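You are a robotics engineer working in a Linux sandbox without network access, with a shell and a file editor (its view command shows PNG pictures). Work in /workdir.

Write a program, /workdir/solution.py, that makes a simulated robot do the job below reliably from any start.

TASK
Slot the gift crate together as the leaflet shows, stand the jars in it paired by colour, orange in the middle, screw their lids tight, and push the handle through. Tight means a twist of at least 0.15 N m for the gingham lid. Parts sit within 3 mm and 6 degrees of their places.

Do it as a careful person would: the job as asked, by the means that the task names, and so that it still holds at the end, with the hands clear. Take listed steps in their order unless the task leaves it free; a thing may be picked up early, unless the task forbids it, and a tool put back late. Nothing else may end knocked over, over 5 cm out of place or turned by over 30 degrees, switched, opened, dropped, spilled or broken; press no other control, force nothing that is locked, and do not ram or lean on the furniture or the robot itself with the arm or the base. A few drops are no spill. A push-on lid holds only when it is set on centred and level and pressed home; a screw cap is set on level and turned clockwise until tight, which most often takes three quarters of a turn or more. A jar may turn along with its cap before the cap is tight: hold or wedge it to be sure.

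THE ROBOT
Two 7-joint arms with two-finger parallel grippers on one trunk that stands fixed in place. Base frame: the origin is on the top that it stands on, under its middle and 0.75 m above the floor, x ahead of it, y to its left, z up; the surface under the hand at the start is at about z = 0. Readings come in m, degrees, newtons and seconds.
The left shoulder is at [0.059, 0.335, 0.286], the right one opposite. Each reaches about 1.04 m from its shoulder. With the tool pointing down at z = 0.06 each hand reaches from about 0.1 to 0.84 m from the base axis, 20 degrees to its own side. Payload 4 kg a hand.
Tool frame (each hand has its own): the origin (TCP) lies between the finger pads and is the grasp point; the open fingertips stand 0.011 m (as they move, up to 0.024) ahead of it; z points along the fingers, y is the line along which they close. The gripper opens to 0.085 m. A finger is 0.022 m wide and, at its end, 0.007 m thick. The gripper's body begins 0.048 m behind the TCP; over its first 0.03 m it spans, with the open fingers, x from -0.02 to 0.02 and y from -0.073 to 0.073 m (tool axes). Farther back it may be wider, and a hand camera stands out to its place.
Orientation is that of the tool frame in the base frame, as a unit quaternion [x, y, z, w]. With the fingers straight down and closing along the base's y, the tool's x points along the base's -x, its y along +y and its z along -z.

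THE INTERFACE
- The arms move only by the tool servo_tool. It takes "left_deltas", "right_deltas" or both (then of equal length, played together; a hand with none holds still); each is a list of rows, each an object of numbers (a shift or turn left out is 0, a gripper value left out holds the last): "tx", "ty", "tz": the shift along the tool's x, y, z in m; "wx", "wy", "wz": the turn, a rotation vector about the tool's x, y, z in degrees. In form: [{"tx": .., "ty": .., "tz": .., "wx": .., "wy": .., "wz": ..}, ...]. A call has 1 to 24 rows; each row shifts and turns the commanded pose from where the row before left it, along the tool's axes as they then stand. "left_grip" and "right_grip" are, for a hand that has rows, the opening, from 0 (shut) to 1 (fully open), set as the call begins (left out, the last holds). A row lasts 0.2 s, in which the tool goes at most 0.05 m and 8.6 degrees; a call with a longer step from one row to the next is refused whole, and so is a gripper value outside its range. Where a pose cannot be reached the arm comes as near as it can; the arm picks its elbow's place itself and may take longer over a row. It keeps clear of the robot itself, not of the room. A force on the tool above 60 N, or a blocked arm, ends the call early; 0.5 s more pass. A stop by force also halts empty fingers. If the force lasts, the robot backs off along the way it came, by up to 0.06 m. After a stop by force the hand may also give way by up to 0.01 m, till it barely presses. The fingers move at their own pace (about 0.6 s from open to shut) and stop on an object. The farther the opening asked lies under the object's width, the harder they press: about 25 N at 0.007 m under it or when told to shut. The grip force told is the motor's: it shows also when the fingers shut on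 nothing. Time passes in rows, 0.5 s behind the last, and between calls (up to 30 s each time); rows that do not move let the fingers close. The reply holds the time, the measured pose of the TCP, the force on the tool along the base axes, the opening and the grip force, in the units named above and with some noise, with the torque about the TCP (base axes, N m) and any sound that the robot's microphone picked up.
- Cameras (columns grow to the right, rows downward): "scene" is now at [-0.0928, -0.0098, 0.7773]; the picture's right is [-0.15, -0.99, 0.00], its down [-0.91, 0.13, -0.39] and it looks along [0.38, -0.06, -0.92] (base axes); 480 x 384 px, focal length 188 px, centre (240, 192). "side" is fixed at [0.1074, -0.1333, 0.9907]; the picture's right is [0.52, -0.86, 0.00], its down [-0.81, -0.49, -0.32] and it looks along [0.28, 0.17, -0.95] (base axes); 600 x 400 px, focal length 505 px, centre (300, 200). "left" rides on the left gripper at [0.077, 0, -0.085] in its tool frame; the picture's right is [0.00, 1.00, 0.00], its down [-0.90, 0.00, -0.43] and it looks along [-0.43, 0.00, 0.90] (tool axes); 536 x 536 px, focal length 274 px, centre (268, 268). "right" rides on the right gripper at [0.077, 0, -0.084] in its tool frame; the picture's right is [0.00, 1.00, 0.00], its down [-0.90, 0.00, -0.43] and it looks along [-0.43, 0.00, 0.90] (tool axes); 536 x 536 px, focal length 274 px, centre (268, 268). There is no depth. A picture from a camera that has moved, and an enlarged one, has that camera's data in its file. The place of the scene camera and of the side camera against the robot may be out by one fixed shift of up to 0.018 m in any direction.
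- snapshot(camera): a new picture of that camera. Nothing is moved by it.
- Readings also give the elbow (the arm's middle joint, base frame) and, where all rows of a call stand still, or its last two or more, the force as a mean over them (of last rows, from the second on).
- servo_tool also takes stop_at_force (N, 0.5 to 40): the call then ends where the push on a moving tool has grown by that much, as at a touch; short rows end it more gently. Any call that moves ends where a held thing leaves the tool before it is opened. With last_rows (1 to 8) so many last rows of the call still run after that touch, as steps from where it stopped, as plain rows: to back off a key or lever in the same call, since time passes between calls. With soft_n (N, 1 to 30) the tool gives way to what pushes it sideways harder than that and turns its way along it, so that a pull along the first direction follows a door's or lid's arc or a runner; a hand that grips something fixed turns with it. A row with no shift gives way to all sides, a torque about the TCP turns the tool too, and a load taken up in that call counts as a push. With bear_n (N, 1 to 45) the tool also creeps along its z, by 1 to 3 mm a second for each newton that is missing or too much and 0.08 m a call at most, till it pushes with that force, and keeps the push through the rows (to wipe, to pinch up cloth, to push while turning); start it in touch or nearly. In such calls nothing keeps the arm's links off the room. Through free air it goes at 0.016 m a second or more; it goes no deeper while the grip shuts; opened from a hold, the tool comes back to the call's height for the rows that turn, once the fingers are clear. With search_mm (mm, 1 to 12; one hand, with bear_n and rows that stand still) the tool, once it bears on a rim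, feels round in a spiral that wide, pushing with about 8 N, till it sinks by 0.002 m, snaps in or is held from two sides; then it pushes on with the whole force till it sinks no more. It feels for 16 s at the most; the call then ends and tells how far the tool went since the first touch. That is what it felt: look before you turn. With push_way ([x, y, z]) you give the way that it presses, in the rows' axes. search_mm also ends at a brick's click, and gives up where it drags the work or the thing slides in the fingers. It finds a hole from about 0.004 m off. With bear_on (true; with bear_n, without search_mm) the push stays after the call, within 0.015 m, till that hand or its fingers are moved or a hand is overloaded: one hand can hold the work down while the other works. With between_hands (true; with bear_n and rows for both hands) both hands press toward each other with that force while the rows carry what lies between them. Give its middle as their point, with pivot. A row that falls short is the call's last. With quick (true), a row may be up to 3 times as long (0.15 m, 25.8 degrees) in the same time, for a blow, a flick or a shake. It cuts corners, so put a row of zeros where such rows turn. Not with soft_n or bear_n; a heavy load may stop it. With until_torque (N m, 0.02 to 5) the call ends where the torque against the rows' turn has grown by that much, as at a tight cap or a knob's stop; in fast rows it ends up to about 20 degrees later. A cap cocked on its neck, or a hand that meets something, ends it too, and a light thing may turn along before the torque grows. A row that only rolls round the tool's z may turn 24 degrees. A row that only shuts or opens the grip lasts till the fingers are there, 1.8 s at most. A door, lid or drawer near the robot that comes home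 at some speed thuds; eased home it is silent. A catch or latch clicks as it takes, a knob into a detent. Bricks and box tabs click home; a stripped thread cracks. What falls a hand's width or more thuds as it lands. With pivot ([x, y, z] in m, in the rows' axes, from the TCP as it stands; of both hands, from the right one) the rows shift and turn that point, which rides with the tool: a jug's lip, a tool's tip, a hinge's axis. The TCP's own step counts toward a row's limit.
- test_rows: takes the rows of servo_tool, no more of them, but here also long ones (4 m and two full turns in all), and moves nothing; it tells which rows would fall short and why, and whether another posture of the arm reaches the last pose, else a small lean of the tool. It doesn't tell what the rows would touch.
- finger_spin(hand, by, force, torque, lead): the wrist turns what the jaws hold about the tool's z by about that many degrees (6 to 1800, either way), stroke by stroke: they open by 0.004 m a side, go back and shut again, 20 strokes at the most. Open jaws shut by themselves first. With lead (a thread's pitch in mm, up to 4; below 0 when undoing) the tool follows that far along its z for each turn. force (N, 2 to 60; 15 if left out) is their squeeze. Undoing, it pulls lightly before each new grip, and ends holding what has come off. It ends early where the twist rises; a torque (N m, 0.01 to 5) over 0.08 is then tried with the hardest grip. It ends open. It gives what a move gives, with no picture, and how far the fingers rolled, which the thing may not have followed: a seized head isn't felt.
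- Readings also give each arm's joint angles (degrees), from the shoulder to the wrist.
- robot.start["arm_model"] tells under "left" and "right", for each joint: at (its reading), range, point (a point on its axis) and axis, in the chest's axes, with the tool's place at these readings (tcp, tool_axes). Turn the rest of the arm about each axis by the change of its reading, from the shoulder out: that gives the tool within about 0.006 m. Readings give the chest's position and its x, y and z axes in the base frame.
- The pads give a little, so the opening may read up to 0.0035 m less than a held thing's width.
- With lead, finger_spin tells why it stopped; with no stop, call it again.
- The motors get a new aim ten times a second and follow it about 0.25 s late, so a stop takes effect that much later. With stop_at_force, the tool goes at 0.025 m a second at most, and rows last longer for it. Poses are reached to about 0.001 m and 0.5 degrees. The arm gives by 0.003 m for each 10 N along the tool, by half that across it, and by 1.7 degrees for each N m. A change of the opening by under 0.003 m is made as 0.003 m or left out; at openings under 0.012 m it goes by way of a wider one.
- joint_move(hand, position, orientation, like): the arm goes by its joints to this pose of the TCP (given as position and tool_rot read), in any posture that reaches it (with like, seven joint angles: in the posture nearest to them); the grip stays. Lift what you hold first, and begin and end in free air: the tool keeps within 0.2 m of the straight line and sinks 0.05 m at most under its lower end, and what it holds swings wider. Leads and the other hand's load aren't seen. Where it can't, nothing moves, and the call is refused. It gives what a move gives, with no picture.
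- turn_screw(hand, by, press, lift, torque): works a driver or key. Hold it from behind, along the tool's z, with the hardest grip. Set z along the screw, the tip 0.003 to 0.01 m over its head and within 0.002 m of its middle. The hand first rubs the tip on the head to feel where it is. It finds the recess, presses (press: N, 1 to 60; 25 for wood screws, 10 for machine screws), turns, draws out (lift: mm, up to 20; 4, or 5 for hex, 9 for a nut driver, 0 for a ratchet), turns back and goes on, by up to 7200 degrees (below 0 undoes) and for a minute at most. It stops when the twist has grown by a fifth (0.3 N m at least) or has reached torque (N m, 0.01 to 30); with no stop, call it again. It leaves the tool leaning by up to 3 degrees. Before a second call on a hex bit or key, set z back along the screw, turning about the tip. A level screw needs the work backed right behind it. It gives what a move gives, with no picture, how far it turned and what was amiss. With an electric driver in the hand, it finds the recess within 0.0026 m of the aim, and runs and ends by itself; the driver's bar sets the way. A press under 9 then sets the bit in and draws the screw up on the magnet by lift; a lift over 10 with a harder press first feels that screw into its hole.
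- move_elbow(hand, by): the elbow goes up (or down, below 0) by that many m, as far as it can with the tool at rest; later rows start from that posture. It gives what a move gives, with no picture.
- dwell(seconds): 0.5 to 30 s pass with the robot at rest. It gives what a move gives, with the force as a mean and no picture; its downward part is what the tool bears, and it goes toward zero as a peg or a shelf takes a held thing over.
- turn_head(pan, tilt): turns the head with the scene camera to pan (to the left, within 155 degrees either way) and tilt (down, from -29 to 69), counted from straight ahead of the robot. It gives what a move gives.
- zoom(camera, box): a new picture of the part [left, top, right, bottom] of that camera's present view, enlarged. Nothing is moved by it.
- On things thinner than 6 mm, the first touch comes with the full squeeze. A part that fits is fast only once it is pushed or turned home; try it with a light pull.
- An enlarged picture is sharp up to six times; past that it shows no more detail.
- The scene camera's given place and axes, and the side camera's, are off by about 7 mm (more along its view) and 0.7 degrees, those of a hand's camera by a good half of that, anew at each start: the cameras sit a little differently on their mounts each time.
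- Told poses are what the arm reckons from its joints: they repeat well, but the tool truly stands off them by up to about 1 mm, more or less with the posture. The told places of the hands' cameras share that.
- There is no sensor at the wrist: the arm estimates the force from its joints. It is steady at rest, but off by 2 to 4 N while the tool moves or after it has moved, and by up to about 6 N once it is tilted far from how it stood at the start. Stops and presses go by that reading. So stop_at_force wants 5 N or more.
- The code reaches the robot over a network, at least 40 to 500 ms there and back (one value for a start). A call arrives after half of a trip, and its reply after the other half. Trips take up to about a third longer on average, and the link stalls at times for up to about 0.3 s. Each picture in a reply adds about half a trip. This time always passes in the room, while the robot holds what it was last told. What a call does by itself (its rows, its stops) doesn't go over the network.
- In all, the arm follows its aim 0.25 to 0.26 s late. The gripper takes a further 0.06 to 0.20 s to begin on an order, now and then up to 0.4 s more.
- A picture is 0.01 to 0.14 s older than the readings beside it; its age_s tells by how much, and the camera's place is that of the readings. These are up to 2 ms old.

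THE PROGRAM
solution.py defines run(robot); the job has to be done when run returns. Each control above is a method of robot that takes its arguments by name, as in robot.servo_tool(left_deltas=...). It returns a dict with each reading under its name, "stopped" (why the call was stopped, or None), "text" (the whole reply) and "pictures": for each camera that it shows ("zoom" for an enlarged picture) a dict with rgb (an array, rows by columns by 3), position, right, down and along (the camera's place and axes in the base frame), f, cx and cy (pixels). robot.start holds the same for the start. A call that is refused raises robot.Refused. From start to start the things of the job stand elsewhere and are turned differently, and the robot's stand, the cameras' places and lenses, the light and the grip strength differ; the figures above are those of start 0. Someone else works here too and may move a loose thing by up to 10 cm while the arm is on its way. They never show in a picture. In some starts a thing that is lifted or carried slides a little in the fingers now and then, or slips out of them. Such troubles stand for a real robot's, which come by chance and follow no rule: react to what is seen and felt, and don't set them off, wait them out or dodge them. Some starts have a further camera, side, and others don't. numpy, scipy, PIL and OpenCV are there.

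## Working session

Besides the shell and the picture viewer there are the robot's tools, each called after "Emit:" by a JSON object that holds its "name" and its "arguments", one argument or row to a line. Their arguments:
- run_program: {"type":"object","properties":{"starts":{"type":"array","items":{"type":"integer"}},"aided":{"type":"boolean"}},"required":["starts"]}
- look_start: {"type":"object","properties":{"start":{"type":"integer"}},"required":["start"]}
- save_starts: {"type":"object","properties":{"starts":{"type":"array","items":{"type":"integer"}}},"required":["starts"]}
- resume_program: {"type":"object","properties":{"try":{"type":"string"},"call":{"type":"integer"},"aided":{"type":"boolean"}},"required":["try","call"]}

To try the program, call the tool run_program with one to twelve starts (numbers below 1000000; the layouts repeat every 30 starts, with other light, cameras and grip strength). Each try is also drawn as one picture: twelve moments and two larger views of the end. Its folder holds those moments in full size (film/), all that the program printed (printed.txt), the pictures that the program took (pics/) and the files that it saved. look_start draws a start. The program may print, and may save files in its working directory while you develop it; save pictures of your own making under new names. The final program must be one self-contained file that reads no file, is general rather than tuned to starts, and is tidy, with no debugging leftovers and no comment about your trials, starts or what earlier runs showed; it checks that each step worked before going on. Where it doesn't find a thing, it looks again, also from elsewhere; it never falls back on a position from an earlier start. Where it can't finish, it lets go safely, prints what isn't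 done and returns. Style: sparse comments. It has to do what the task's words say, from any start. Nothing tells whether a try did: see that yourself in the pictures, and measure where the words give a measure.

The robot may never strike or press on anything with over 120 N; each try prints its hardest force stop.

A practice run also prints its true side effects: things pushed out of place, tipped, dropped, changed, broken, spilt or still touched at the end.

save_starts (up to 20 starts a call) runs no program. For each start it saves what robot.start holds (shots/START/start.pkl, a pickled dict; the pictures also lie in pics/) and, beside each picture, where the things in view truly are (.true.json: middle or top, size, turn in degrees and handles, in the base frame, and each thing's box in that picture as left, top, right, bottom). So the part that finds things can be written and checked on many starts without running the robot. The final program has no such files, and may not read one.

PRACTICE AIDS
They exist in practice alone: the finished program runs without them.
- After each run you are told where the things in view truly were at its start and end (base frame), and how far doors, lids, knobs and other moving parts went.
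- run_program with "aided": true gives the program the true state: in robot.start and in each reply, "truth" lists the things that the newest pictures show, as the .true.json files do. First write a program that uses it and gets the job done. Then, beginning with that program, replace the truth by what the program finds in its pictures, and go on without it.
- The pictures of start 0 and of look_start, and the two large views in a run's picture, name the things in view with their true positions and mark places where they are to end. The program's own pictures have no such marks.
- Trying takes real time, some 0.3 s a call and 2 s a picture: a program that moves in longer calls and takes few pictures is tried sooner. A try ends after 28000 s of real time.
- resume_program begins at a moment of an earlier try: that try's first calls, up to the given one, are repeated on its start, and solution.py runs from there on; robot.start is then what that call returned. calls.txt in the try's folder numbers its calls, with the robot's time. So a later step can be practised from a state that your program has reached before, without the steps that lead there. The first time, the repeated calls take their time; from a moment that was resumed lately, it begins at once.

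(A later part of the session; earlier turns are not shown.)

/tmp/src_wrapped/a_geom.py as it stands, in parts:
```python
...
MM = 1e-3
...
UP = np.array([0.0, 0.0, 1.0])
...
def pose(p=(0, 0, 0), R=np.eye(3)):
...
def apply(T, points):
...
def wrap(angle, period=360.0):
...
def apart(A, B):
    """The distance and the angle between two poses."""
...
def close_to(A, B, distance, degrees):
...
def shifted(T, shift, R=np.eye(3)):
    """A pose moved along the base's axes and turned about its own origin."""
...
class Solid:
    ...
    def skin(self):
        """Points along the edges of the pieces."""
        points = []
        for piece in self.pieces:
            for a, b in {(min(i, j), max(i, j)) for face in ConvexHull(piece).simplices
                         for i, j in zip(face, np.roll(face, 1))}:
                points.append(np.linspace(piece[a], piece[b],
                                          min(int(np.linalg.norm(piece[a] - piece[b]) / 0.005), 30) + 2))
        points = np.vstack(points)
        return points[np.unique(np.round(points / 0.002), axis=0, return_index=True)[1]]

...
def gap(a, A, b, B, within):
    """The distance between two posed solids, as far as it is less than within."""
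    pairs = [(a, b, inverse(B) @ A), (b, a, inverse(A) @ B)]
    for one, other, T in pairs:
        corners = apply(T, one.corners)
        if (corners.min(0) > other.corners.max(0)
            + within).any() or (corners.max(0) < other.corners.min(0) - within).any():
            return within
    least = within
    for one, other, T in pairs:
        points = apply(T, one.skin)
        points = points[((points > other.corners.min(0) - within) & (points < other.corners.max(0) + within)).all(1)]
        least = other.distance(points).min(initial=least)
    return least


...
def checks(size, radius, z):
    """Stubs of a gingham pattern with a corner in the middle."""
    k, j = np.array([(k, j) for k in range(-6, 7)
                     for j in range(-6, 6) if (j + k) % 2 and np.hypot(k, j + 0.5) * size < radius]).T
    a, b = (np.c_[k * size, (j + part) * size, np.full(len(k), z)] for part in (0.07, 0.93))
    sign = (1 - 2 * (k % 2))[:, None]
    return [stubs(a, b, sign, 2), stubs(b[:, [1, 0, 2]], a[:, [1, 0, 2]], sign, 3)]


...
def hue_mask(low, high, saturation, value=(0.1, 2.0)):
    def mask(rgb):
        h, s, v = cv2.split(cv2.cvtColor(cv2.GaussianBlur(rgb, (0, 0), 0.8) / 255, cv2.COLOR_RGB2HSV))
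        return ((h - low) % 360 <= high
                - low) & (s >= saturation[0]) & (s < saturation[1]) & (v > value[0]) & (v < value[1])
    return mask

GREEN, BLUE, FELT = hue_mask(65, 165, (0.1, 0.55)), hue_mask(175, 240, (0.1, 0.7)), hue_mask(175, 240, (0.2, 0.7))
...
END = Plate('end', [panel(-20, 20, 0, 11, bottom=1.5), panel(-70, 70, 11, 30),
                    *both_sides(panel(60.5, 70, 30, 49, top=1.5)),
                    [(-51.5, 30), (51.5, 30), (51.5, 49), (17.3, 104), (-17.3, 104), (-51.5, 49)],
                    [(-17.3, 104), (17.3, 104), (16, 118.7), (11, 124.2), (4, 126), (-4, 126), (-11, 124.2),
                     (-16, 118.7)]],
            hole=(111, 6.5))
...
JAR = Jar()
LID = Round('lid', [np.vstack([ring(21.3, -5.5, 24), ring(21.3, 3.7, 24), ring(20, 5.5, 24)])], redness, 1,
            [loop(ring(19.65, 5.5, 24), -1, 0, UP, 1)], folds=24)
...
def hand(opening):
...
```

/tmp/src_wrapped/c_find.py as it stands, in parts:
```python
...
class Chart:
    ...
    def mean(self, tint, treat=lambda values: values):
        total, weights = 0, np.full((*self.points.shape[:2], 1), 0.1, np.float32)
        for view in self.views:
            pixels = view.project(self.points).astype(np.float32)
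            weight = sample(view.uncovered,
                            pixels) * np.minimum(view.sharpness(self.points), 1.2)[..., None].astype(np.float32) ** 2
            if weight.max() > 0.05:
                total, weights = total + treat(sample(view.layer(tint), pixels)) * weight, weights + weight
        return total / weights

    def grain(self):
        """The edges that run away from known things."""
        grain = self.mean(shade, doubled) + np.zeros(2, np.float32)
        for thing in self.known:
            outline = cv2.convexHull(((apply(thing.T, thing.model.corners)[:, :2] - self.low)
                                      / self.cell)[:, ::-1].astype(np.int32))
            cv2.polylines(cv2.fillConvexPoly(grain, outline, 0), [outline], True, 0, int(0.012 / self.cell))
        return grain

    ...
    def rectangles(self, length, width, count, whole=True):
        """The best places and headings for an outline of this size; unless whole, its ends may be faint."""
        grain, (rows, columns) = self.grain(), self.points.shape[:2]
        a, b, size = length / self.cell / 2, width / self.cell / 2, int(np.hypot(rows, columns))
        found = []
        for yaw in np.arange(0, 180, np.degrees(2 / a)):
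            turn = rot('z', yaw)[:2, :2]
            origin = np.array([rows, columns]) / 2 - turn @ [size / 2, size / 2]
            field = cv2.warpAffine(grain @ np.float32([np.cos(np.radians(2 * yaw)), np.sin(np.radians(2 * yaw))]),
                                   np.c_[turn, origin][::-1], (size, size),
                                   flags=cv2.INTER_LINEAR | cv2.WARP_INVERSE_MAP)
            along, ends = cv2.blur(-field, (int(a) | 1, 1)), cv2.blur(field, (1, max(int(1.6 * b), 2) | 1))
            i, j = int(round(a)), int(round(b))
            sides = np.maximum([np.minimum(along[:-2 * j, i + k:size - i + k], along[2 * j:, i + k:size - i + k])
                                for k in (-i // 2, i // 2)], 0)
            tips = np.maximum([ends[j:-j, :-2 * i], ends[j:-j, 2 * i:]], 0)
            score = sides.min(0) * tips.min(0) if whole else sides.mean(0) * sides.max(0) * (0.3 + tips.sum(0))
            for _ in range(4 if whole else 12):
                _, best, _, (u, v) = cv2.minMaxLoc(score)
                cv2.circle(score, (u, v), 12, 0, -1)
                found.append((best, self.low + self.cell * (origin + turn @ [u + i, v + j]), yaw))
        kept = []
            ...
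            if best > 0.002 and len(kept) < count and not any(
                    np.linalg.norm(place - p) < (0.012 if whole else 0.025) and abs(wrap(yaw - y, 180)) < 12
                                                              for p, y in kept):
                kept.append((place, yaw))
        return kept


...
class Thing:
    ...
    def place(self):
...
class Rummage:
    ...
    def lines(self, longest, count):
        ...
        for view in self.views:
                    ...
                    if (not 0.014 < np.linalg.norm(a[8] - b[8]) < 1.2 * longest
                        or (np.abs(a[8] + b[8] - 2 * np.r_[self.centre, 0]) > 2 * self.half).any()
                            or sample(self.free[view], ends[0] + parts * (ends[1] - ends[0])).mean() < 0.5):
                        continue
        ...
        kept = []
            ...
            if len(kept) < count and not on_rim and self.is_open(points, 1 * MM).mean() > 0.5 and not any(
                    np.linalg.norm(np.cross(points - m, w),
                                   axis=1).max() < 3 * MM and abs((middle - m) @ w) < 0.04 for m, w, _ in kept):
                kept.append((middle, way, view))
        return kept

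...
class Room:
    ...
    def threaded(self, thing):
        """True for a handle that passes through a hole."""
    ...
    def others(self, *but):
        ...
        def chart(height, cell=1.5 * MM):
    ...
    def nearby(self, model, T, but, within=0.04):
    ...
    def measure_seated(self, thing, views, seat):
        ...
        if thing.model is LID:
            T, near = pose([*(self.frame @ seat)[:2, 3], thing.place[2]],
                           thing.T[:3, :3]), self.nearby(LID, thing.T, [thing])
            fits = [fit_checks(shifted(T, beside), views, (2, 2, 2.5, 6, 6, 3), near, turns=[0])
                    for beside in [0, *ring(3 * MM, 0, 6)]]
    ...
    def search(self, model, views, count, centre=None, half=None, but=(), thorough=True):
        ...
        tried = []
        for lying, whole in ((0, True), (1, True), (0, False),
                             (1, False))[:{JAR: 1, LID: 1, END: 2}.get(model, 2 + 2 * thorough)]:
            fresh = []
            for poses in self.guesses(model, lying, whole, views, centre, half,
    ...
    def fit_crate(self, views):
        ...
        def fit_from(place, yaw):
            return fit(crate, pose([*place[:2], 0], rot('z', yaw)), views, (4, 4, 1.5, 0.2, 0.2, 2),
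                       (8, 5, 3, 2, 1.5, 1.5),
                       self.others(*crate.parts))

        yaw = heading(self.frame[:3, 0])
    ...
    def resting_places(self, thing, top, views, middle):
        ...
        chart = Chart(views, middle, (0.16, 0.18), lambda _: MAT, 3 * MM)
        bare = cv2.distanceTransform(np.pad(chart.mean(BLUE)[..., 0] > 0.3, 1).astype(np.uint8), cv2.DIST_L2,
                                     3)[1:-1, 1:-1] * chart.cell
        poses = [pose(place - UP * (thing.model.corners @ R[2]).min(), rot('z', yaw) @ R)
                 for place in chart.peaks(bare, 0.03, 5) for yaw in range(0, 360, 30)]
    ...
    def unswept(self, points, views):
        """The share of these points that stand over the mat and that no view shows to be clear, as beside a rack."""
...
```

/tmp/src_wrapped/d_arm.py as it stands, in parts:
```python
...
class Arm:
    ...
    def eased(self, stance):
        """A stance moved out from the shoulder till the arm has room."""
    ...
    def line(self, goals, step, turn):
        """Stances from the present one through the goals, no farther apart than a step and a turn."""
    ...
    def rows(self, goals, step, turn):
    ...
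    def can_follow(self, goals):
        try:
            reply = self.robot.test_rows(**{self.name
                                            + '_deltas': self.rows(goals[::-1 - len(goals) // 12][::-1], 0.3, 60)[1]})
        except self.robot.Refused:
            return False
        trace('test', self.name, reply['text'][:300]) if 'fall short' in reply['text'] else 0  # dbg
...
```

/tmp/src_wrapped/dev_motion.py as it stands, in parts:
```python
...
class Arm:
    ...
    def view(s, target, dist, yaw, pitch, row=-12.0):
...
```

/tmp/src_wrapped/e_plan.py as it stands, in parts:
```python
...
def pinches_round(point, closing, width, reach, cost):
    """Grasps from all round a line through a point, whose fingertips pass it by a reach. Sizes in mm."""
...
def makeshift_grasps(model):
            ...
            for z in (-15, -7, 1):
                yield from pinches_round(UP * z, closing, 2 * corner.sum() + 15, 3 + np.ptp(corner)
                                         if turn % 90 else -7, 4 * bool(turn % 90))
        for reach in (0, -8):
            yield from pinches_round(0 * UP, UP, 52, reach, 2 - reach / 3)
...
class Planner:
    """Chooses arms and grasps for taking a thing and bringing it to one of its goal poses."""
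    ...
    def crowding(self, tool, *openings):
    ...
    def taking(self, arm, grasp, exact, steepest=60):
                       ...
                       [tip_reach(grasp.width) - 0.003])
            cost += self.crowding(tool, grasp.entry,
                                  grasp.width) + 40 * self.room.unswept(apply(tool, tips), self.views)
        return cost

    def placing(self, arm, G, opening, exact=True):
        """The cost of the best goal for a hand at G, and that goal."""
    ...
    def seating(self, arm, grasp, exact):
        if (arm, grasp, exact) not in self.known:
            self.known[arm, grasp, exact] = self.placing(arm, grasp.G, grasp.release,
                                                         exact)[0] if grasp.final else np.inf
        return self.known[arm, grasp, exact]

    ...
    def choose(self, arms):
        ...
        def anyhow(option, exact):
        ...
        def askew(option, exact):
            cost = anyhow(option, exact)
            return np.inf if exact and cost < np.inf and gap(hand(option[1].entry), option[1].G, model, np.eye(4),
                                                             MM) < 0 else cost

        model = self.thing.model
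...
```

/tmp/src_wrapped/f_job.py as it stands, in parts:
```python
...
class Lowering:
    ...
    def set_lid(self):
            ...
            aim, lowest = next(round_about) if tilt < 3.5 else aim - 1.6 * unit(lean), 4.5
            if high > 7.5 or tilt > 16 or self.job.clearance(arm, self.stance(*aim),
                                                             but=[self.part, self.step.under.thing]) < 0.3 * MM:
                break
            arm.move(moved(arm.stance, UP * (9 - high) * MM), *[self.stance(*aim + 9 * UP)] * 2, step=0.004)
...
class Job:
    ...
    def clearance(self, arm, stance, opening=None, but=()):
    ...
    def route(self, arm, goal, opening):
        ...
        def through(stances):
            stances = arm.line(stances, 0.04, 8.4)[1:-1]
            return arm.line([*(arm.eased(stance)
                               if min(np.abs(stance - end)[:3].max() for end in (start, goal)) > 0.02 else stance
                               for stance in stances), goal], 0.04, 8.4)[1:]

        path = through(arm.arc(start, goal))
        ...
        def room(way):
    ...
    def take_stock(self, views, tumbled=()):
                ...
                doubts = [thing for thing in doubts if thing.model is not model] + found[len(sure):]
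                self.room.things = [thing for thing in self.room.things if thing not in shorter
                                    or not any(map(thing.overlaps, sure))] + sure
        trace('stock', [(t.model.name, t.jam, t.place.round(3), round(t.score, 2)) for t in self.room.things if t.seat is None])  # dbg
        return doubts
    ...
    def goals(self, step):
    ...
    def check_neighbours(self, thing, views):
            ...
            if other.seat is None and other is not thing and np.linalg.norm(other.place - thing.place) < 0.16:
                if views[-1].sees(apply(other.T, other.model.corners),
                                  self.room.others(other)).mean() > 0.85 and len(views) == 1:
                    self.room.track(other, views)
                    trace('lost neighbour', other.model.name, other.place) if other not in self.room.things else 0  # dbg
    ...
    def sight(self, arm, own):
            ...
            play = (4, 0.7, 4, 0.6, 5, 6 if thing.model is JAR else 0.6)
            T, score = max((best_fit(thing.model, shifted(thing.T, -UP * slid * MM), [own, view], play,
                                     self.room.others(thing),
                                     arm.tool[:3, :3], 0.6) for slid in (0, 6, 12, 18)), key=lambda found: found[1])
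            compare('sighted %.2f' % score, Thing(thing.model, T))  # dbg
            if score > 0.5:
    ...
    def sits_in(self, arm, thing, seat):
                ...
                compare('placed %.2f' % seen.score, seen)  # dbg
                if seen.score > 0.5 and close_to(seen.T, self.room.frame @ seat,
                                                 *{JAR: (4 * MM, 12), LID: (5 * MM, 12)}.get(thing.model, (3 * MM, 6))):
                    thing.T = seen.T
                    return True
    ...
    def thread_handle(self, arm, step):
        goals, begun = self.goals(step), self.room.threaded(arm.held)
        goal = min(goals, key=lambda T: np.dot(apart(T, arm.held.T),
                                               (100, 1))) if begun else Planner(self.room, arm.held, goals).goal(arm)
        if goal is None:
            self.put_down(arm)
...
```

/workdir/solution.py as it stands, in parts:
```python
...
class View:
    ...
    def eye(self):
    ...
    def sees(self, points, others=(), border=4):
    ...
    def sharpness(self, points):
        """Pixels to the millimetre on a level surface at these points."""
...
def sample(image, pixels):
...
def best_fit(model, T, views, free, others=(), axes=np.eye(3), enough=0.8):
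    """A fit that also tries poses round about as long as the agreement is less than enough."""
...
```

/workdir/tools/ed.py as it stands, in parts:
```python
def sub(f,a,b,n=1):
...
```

```bash
cd /workdir && sed -n 140,152p src/c_find.py && cat > tools/e1.py <<'EOF'
from ed import sub
sub('a_geom.py','''            for a, b in {(min(i, j), max(i, j)) for face in ConvexHull(piece).simplices
                         for i, j in zip(face, np.roll(face, 1))}:
                points.append(np.linspace(piece[a], piece[b],
                                          min(int(np.linalg.norm(piece[a] - piece[b]) / 0.005), 30) + 2))
''','''            faces = ConvexHull(piece).simplices
            for a, b in {(min(i, j), max(i, j)) for face in faces for i, j in zip(face, np.roll(face, 1))}:
                count = min(int(np.linalg.norm(piece[a] - piece[b]) / 0.005), 30) + 2
                points.append(np.linspace(piece[a], piece[b], count))
''')
sub('a_geom.py','''        if (corners.min(0) > other.corners.max(0)
            + within).any() or (corners.max(0) < other.corners.min(0) - within).any():
''','''        if ((corners.min(0) > other.corners.max(0) + within).any()
                or (corners.max(0) < other.corners.min(0) - within).any()):
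''')
sub('a_geom.py','''    k, j = np.array([(k, j) for k in range(-6, 7)
                     for j in range(-6, 6) if (j + k) % 2 and np.hypot(k, j + 0.5) * size < radius]).T
''','''    k, j = np.array([(k, j) for k in range(-6, 7) for j in range(-6, 6)
                     if (j + k) % 2 and np.hypot(k, j + 0.5) * size < radius]).T
''')
sub('a_geom.py','''        return ((h - low) % 360 <= high
                - low) & (s >= saturation[0]) & (s < saturation[1]) & (v > value[0]) & (v < value[1])
''','''        return (((h - low) % 360 <= high - low) & (s >= saturation[0]) & (s < saturation[1])
                & (v > value[0]) & (v < value[1]))
''')
sub('c_find.py','''            weight = sample(view.uncovered,
                            pixels) * np.minimum(view.sharpness(self.points), 1.2)[..., None].astype(np.float32) ** 2
''','''            sharpness = np.minimum(view.sharpness(self.points), 1.2)[..., None].astype(np.float32)
            weight = sample(view.uncovered, pixels) * sharpness ** 2
''')
sub('c_find.py','''            outline = cv2.convexHull(((apply(thing.T, thing.model.corners)[:, :2] - self.low)
                                      / self.cell)[:, ::-1].astype(np.int32))
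''','''            corners = (apply(thing.T, thing.model.corners)[:, :2] - self.low) / self.cell
            outline = cv2.convexHull(corners[:, ::-1].astype(np.int32))
''')
sub('c_find.py','''                    np.linalg.norm(place - p) < (0.012 if whole else 0.025) and abs(wrap(yaw - y, 180)) < 12
                                                              for p, y in kept):
''','''                    np.linalg.norm(place - p) < (0.012 if whole else 0.025) and abs(wrap(yaw - y, 180)) < 12
                    for p, y in kept):
''')
sub('c_find.py','''
                        or (np.abs(a[8] + b[8] - 2''','''
                            or (np.abs(a[8] + b[8] - 2''')
sub('c_find.py','''                    np.linalg.norm(np.cross(points - m, w),
                                   axis=1).max() < 3 * MM and abs((middle - m) @ w) < 0.04 for m, w, _ in kept):
''','''                    np.linalg.norm(np.cross(points - m, w), axis=1).max() < 3 * MM and abs((middle - m) @ w) < 0.04
                    for m, w, _ in kept):
''')
sub('c_find.py','''            T, near = pose([*(self.frame @ seat)[:2, 3], thing.place[2]],
                           thing.T[:3, :3]), self.nearby(LID, thing.T, [thing])
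''','''            T = pose([*(self.frame @ seat)[:2, 3], thing.place[2]], thing.T[:3, :3])
            near = self.nearby(LID, thing.T, [thing])
''')
sub('c_find.py','''        for lying, whole in ((0, True), (1, True), (0, False),
                             (1, False))[:{JAR: 1, LID: 1, END: 2}.get(model, 2 + 2 * thorough)]:
''','''        passes = {JAR: 1, LID: 1, END: 2}.get(model, 2 + 2 * thorough)
        for lying, whole in ((0, True), (1, True), (0, False), (1, False))[:passes]:
''')
sub('c_find.py','''                       (8, 5, 3, 2, 1.5, 1.5),
                       self.others(*crate.parts))
''','''                       (8, 5, 3, 2, 1.5, 1.5), self.others(*crate.parts))
''')
sub('c_find.py','''        bare = cv2.distanceTransform(np.pad(chart.mean(BLUE)[..., 0] > 0.3, 1).astype(np.uint8), cv2.DIST_L2,
                                     3)[1:-1, 1:-1] * chart.cell
''','''        mat = np.pad(chart.mean(BLUE)[..., 0] > 0.3, 1).astype(np.uint8)
        bare = cv2.distanceTransform(mat, cv2.DIST_L2, 3)[1:-1, 1:-1] * chart.cell
''')
sub('d_arm.py','''        try:
            reply = self.robot.test_rows(**{self.name
                                            + '_deltas': self.rows(goals[::-1 - len(goals) // 12][::-1], 0.3, 60)[1]})
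''','''        rows = self.rows(goals[::-1 - len(goals) // 12][::-1], 0.3, 60)[1]
        try:
            reply = self.robot.test_rows(**{self.name + '_deltas': rows})
''')
sub('e_plan.py','''                yield from pinches_round(UP * z, closing, 2 * corner.sum() + 15, 3 + np.ptp(corner)
                                         if turn % 90 else -7, 4 * bool(turn % 90))
''','''                yield from pinches_round(UP * z, closing, 2 * corner.sum() + 15,
                                         3 + np.ptp(corner) if turn % 90 else -7, 4 * bool(turn % 90))
''')
sub('e_plan.py','''            cost += self.crowding(tool, grasp.entry,
                                  grasp.width) + 40 * self.room.unswept(apply(tool, tips), self.views)
''','''            cost += (self.crowding(tool, grasp.entry, grasp.width)
                     + 40 * self.room.unswept(apply(tool, tips), self.views))
''')
sub('e_plan.py','''            self.known[arm, grasp, exact] = self.placing(arm, grasp.G, grasp.release,
                                                         exact)[0] if grasp.final else np.inf
''','''            cost = self.placing(arm, grasp.G, grasp.release, exact)[0] if grasp.final else np.inf
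            self.known[arm, grasp, exact] = cost
''')
sub('e_plan.py','''            cost = anyhow(option, exact)
            return np.inf if exact and cost < np.inf and gap(hand(option[1].entry), option[1].G, model, np.eye(4),
                                                             MM) < 0 else cost
''','''            cost, grasp = anyhow(option, exact), option[1]
            if exact and cost < np.inf and gap(hand(grasp.entry), grasp.G, model, np.eye(4), MM) < 0:
                return np.inf
            return cost
''')
sub('f_job.py','''            if high > 7.5 or tilt > 16 or self.job.clearance(arm, self.stance(*aim),
                                                             but=[self.part, self.step.under.thing]) < 0.3 * MM:
''','''            pair = [self.part, self.step.under.thing]
            if high > 7.5 or tilt > 16 or self.job.clearance(arm, self.stance(*aim), but=pair) < 0.3 * MM:
''')
sub('f_job.py','''            stances = arm.line(stances, 0.04, 8.4)[1:-1]
            return arm.line([*(arm.eased(stance)
                               if min(np.abs(stance - end)[:3].max() for end in (start, goal)) > 0.02 else stance
                               for stance in stances), goal], 0.04, 8.4)[1:]
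''','''            eased = [arm.eased(stance) if min(np.abs(stance - end)[:3].max() for end in (start, goal)) > 0.02
                     else stance for stance in arm.line(stances, 0.04, 8.4)[1:-1]]
            return arm.line([*eased, goal], 0.04, 8.4)[1:]
''')
sub('f_job.py','''                self.room.things = [thing for thing in self.room.things if thing not in shorter
                                    or not any(map(thing.overlaps, sure))] + sure
''','''                self.room.things = [thing for thing in self.room.things
                                    if thing not in shorter or not any(map(thing.overlaps, sure))] + sure
''')
sub('f_job.py','''                if views[-1].sees(apply(other.T, other.model.corners),
                                  self.room.others(other)).mean() > 0.85 and len(views) == 1:
''','''                in_sight = views[-1].sees(apply(other.T, other.model.corners), self.room.others(other))
                if in_sight.mean() > 0.85 and len(views) == 1:
''')
sub('f_job.py','''            T, score = max((best_fit(thing.model, shifted(thing.T, -UP * slid * MM), [own, view], play,
                                     self.room.others(thing),
                                     arm.tool[:3, :3], 0.6) for slid in (0, 6, 12, 18)), key=lambda found: found[1])
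''','''            fits = [best_fit(thing.model, shifted(thing.T, -UP * slid * MM), [own, view], play,
                             self.room.others(thing), arm.tool[:3, :3], 0.6) for slid in (0, 6, 12, 18)]
            T, score = max(fits, key=lambda found: found[1])
''')
sub('f_job.py','''                if seen.score > 0.5 and close_to(seen.T, self.room.frame @ seat,
                                                 *{JAR: (4 * MM, 12), LID: (5 * MM, 12)}.get(thing.model, (3 * MM, 6))):
''','''                limits = {JAR: (4 * MM, 12), LID: (5 * MM, 12)}.get(thing.model, (3 * MM, 6))
                if seen.score > 0.5 and close_to(seen.T, self.room.frame @ seat, *limits):
''')
sub('f_job.py','''        goals, begun = self.goals(step), self.room.threaded(arm.held)
        goal = min(goals, key=lambda T: np.dot(apart(T, arm.held.T),
                                               (100, 1))) if begun else Planner(self.room, arm.held, goals).goal(arm)
''','''        goals, begun = self.goals(step), self.room.threaded(arm.held)
        goal = (min(goals, key=lambda T: np.dot(apart(T, arm.held.T), (100, 1))) if begun
                else Planner(self.room, arm.held, goals).goal(arm))
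''')
EOF
cd tools && python3 e1.py && cd .. && python3 tools/build.py final && awk 'length>120' solution.py | wc -l; wc -l solution.py; python3 -c "import solution"
```

```text
    def __init__(self, parts):
        self.parts, self.tint = parts, shade

    def edges(self, view, T):
        found = []
        for number, part in enumerate(self.parts):
            points, halves, sign, group = part.model.edges(view, T @ part.seat)
            seen = view.sees(points, [(other.model, T @ other.seat) for other in self.parts if other is not part])
            found.append((points[seen], halves[seen], sign[seen], np.full(seen.sum(), number)))
        return [np.concatenate(column) for column in zip(*found)]

    def likeliest(self, views, T, places, others, count):
2781 lines
0
2780 solution.py
```

```bash
cd /workdir && sed -i 's/points, halves, sign, group = part.model.edges(view, T @ part.seat)/points, halves, sign, _ = part.model.edges(view, T @ part.seat)/' src/c_find.py && python3 tools/build.py final && cp solution.py /tmp/solution_057.py && cp -r src /tmp/src_057
```

```text
2781 lines
```

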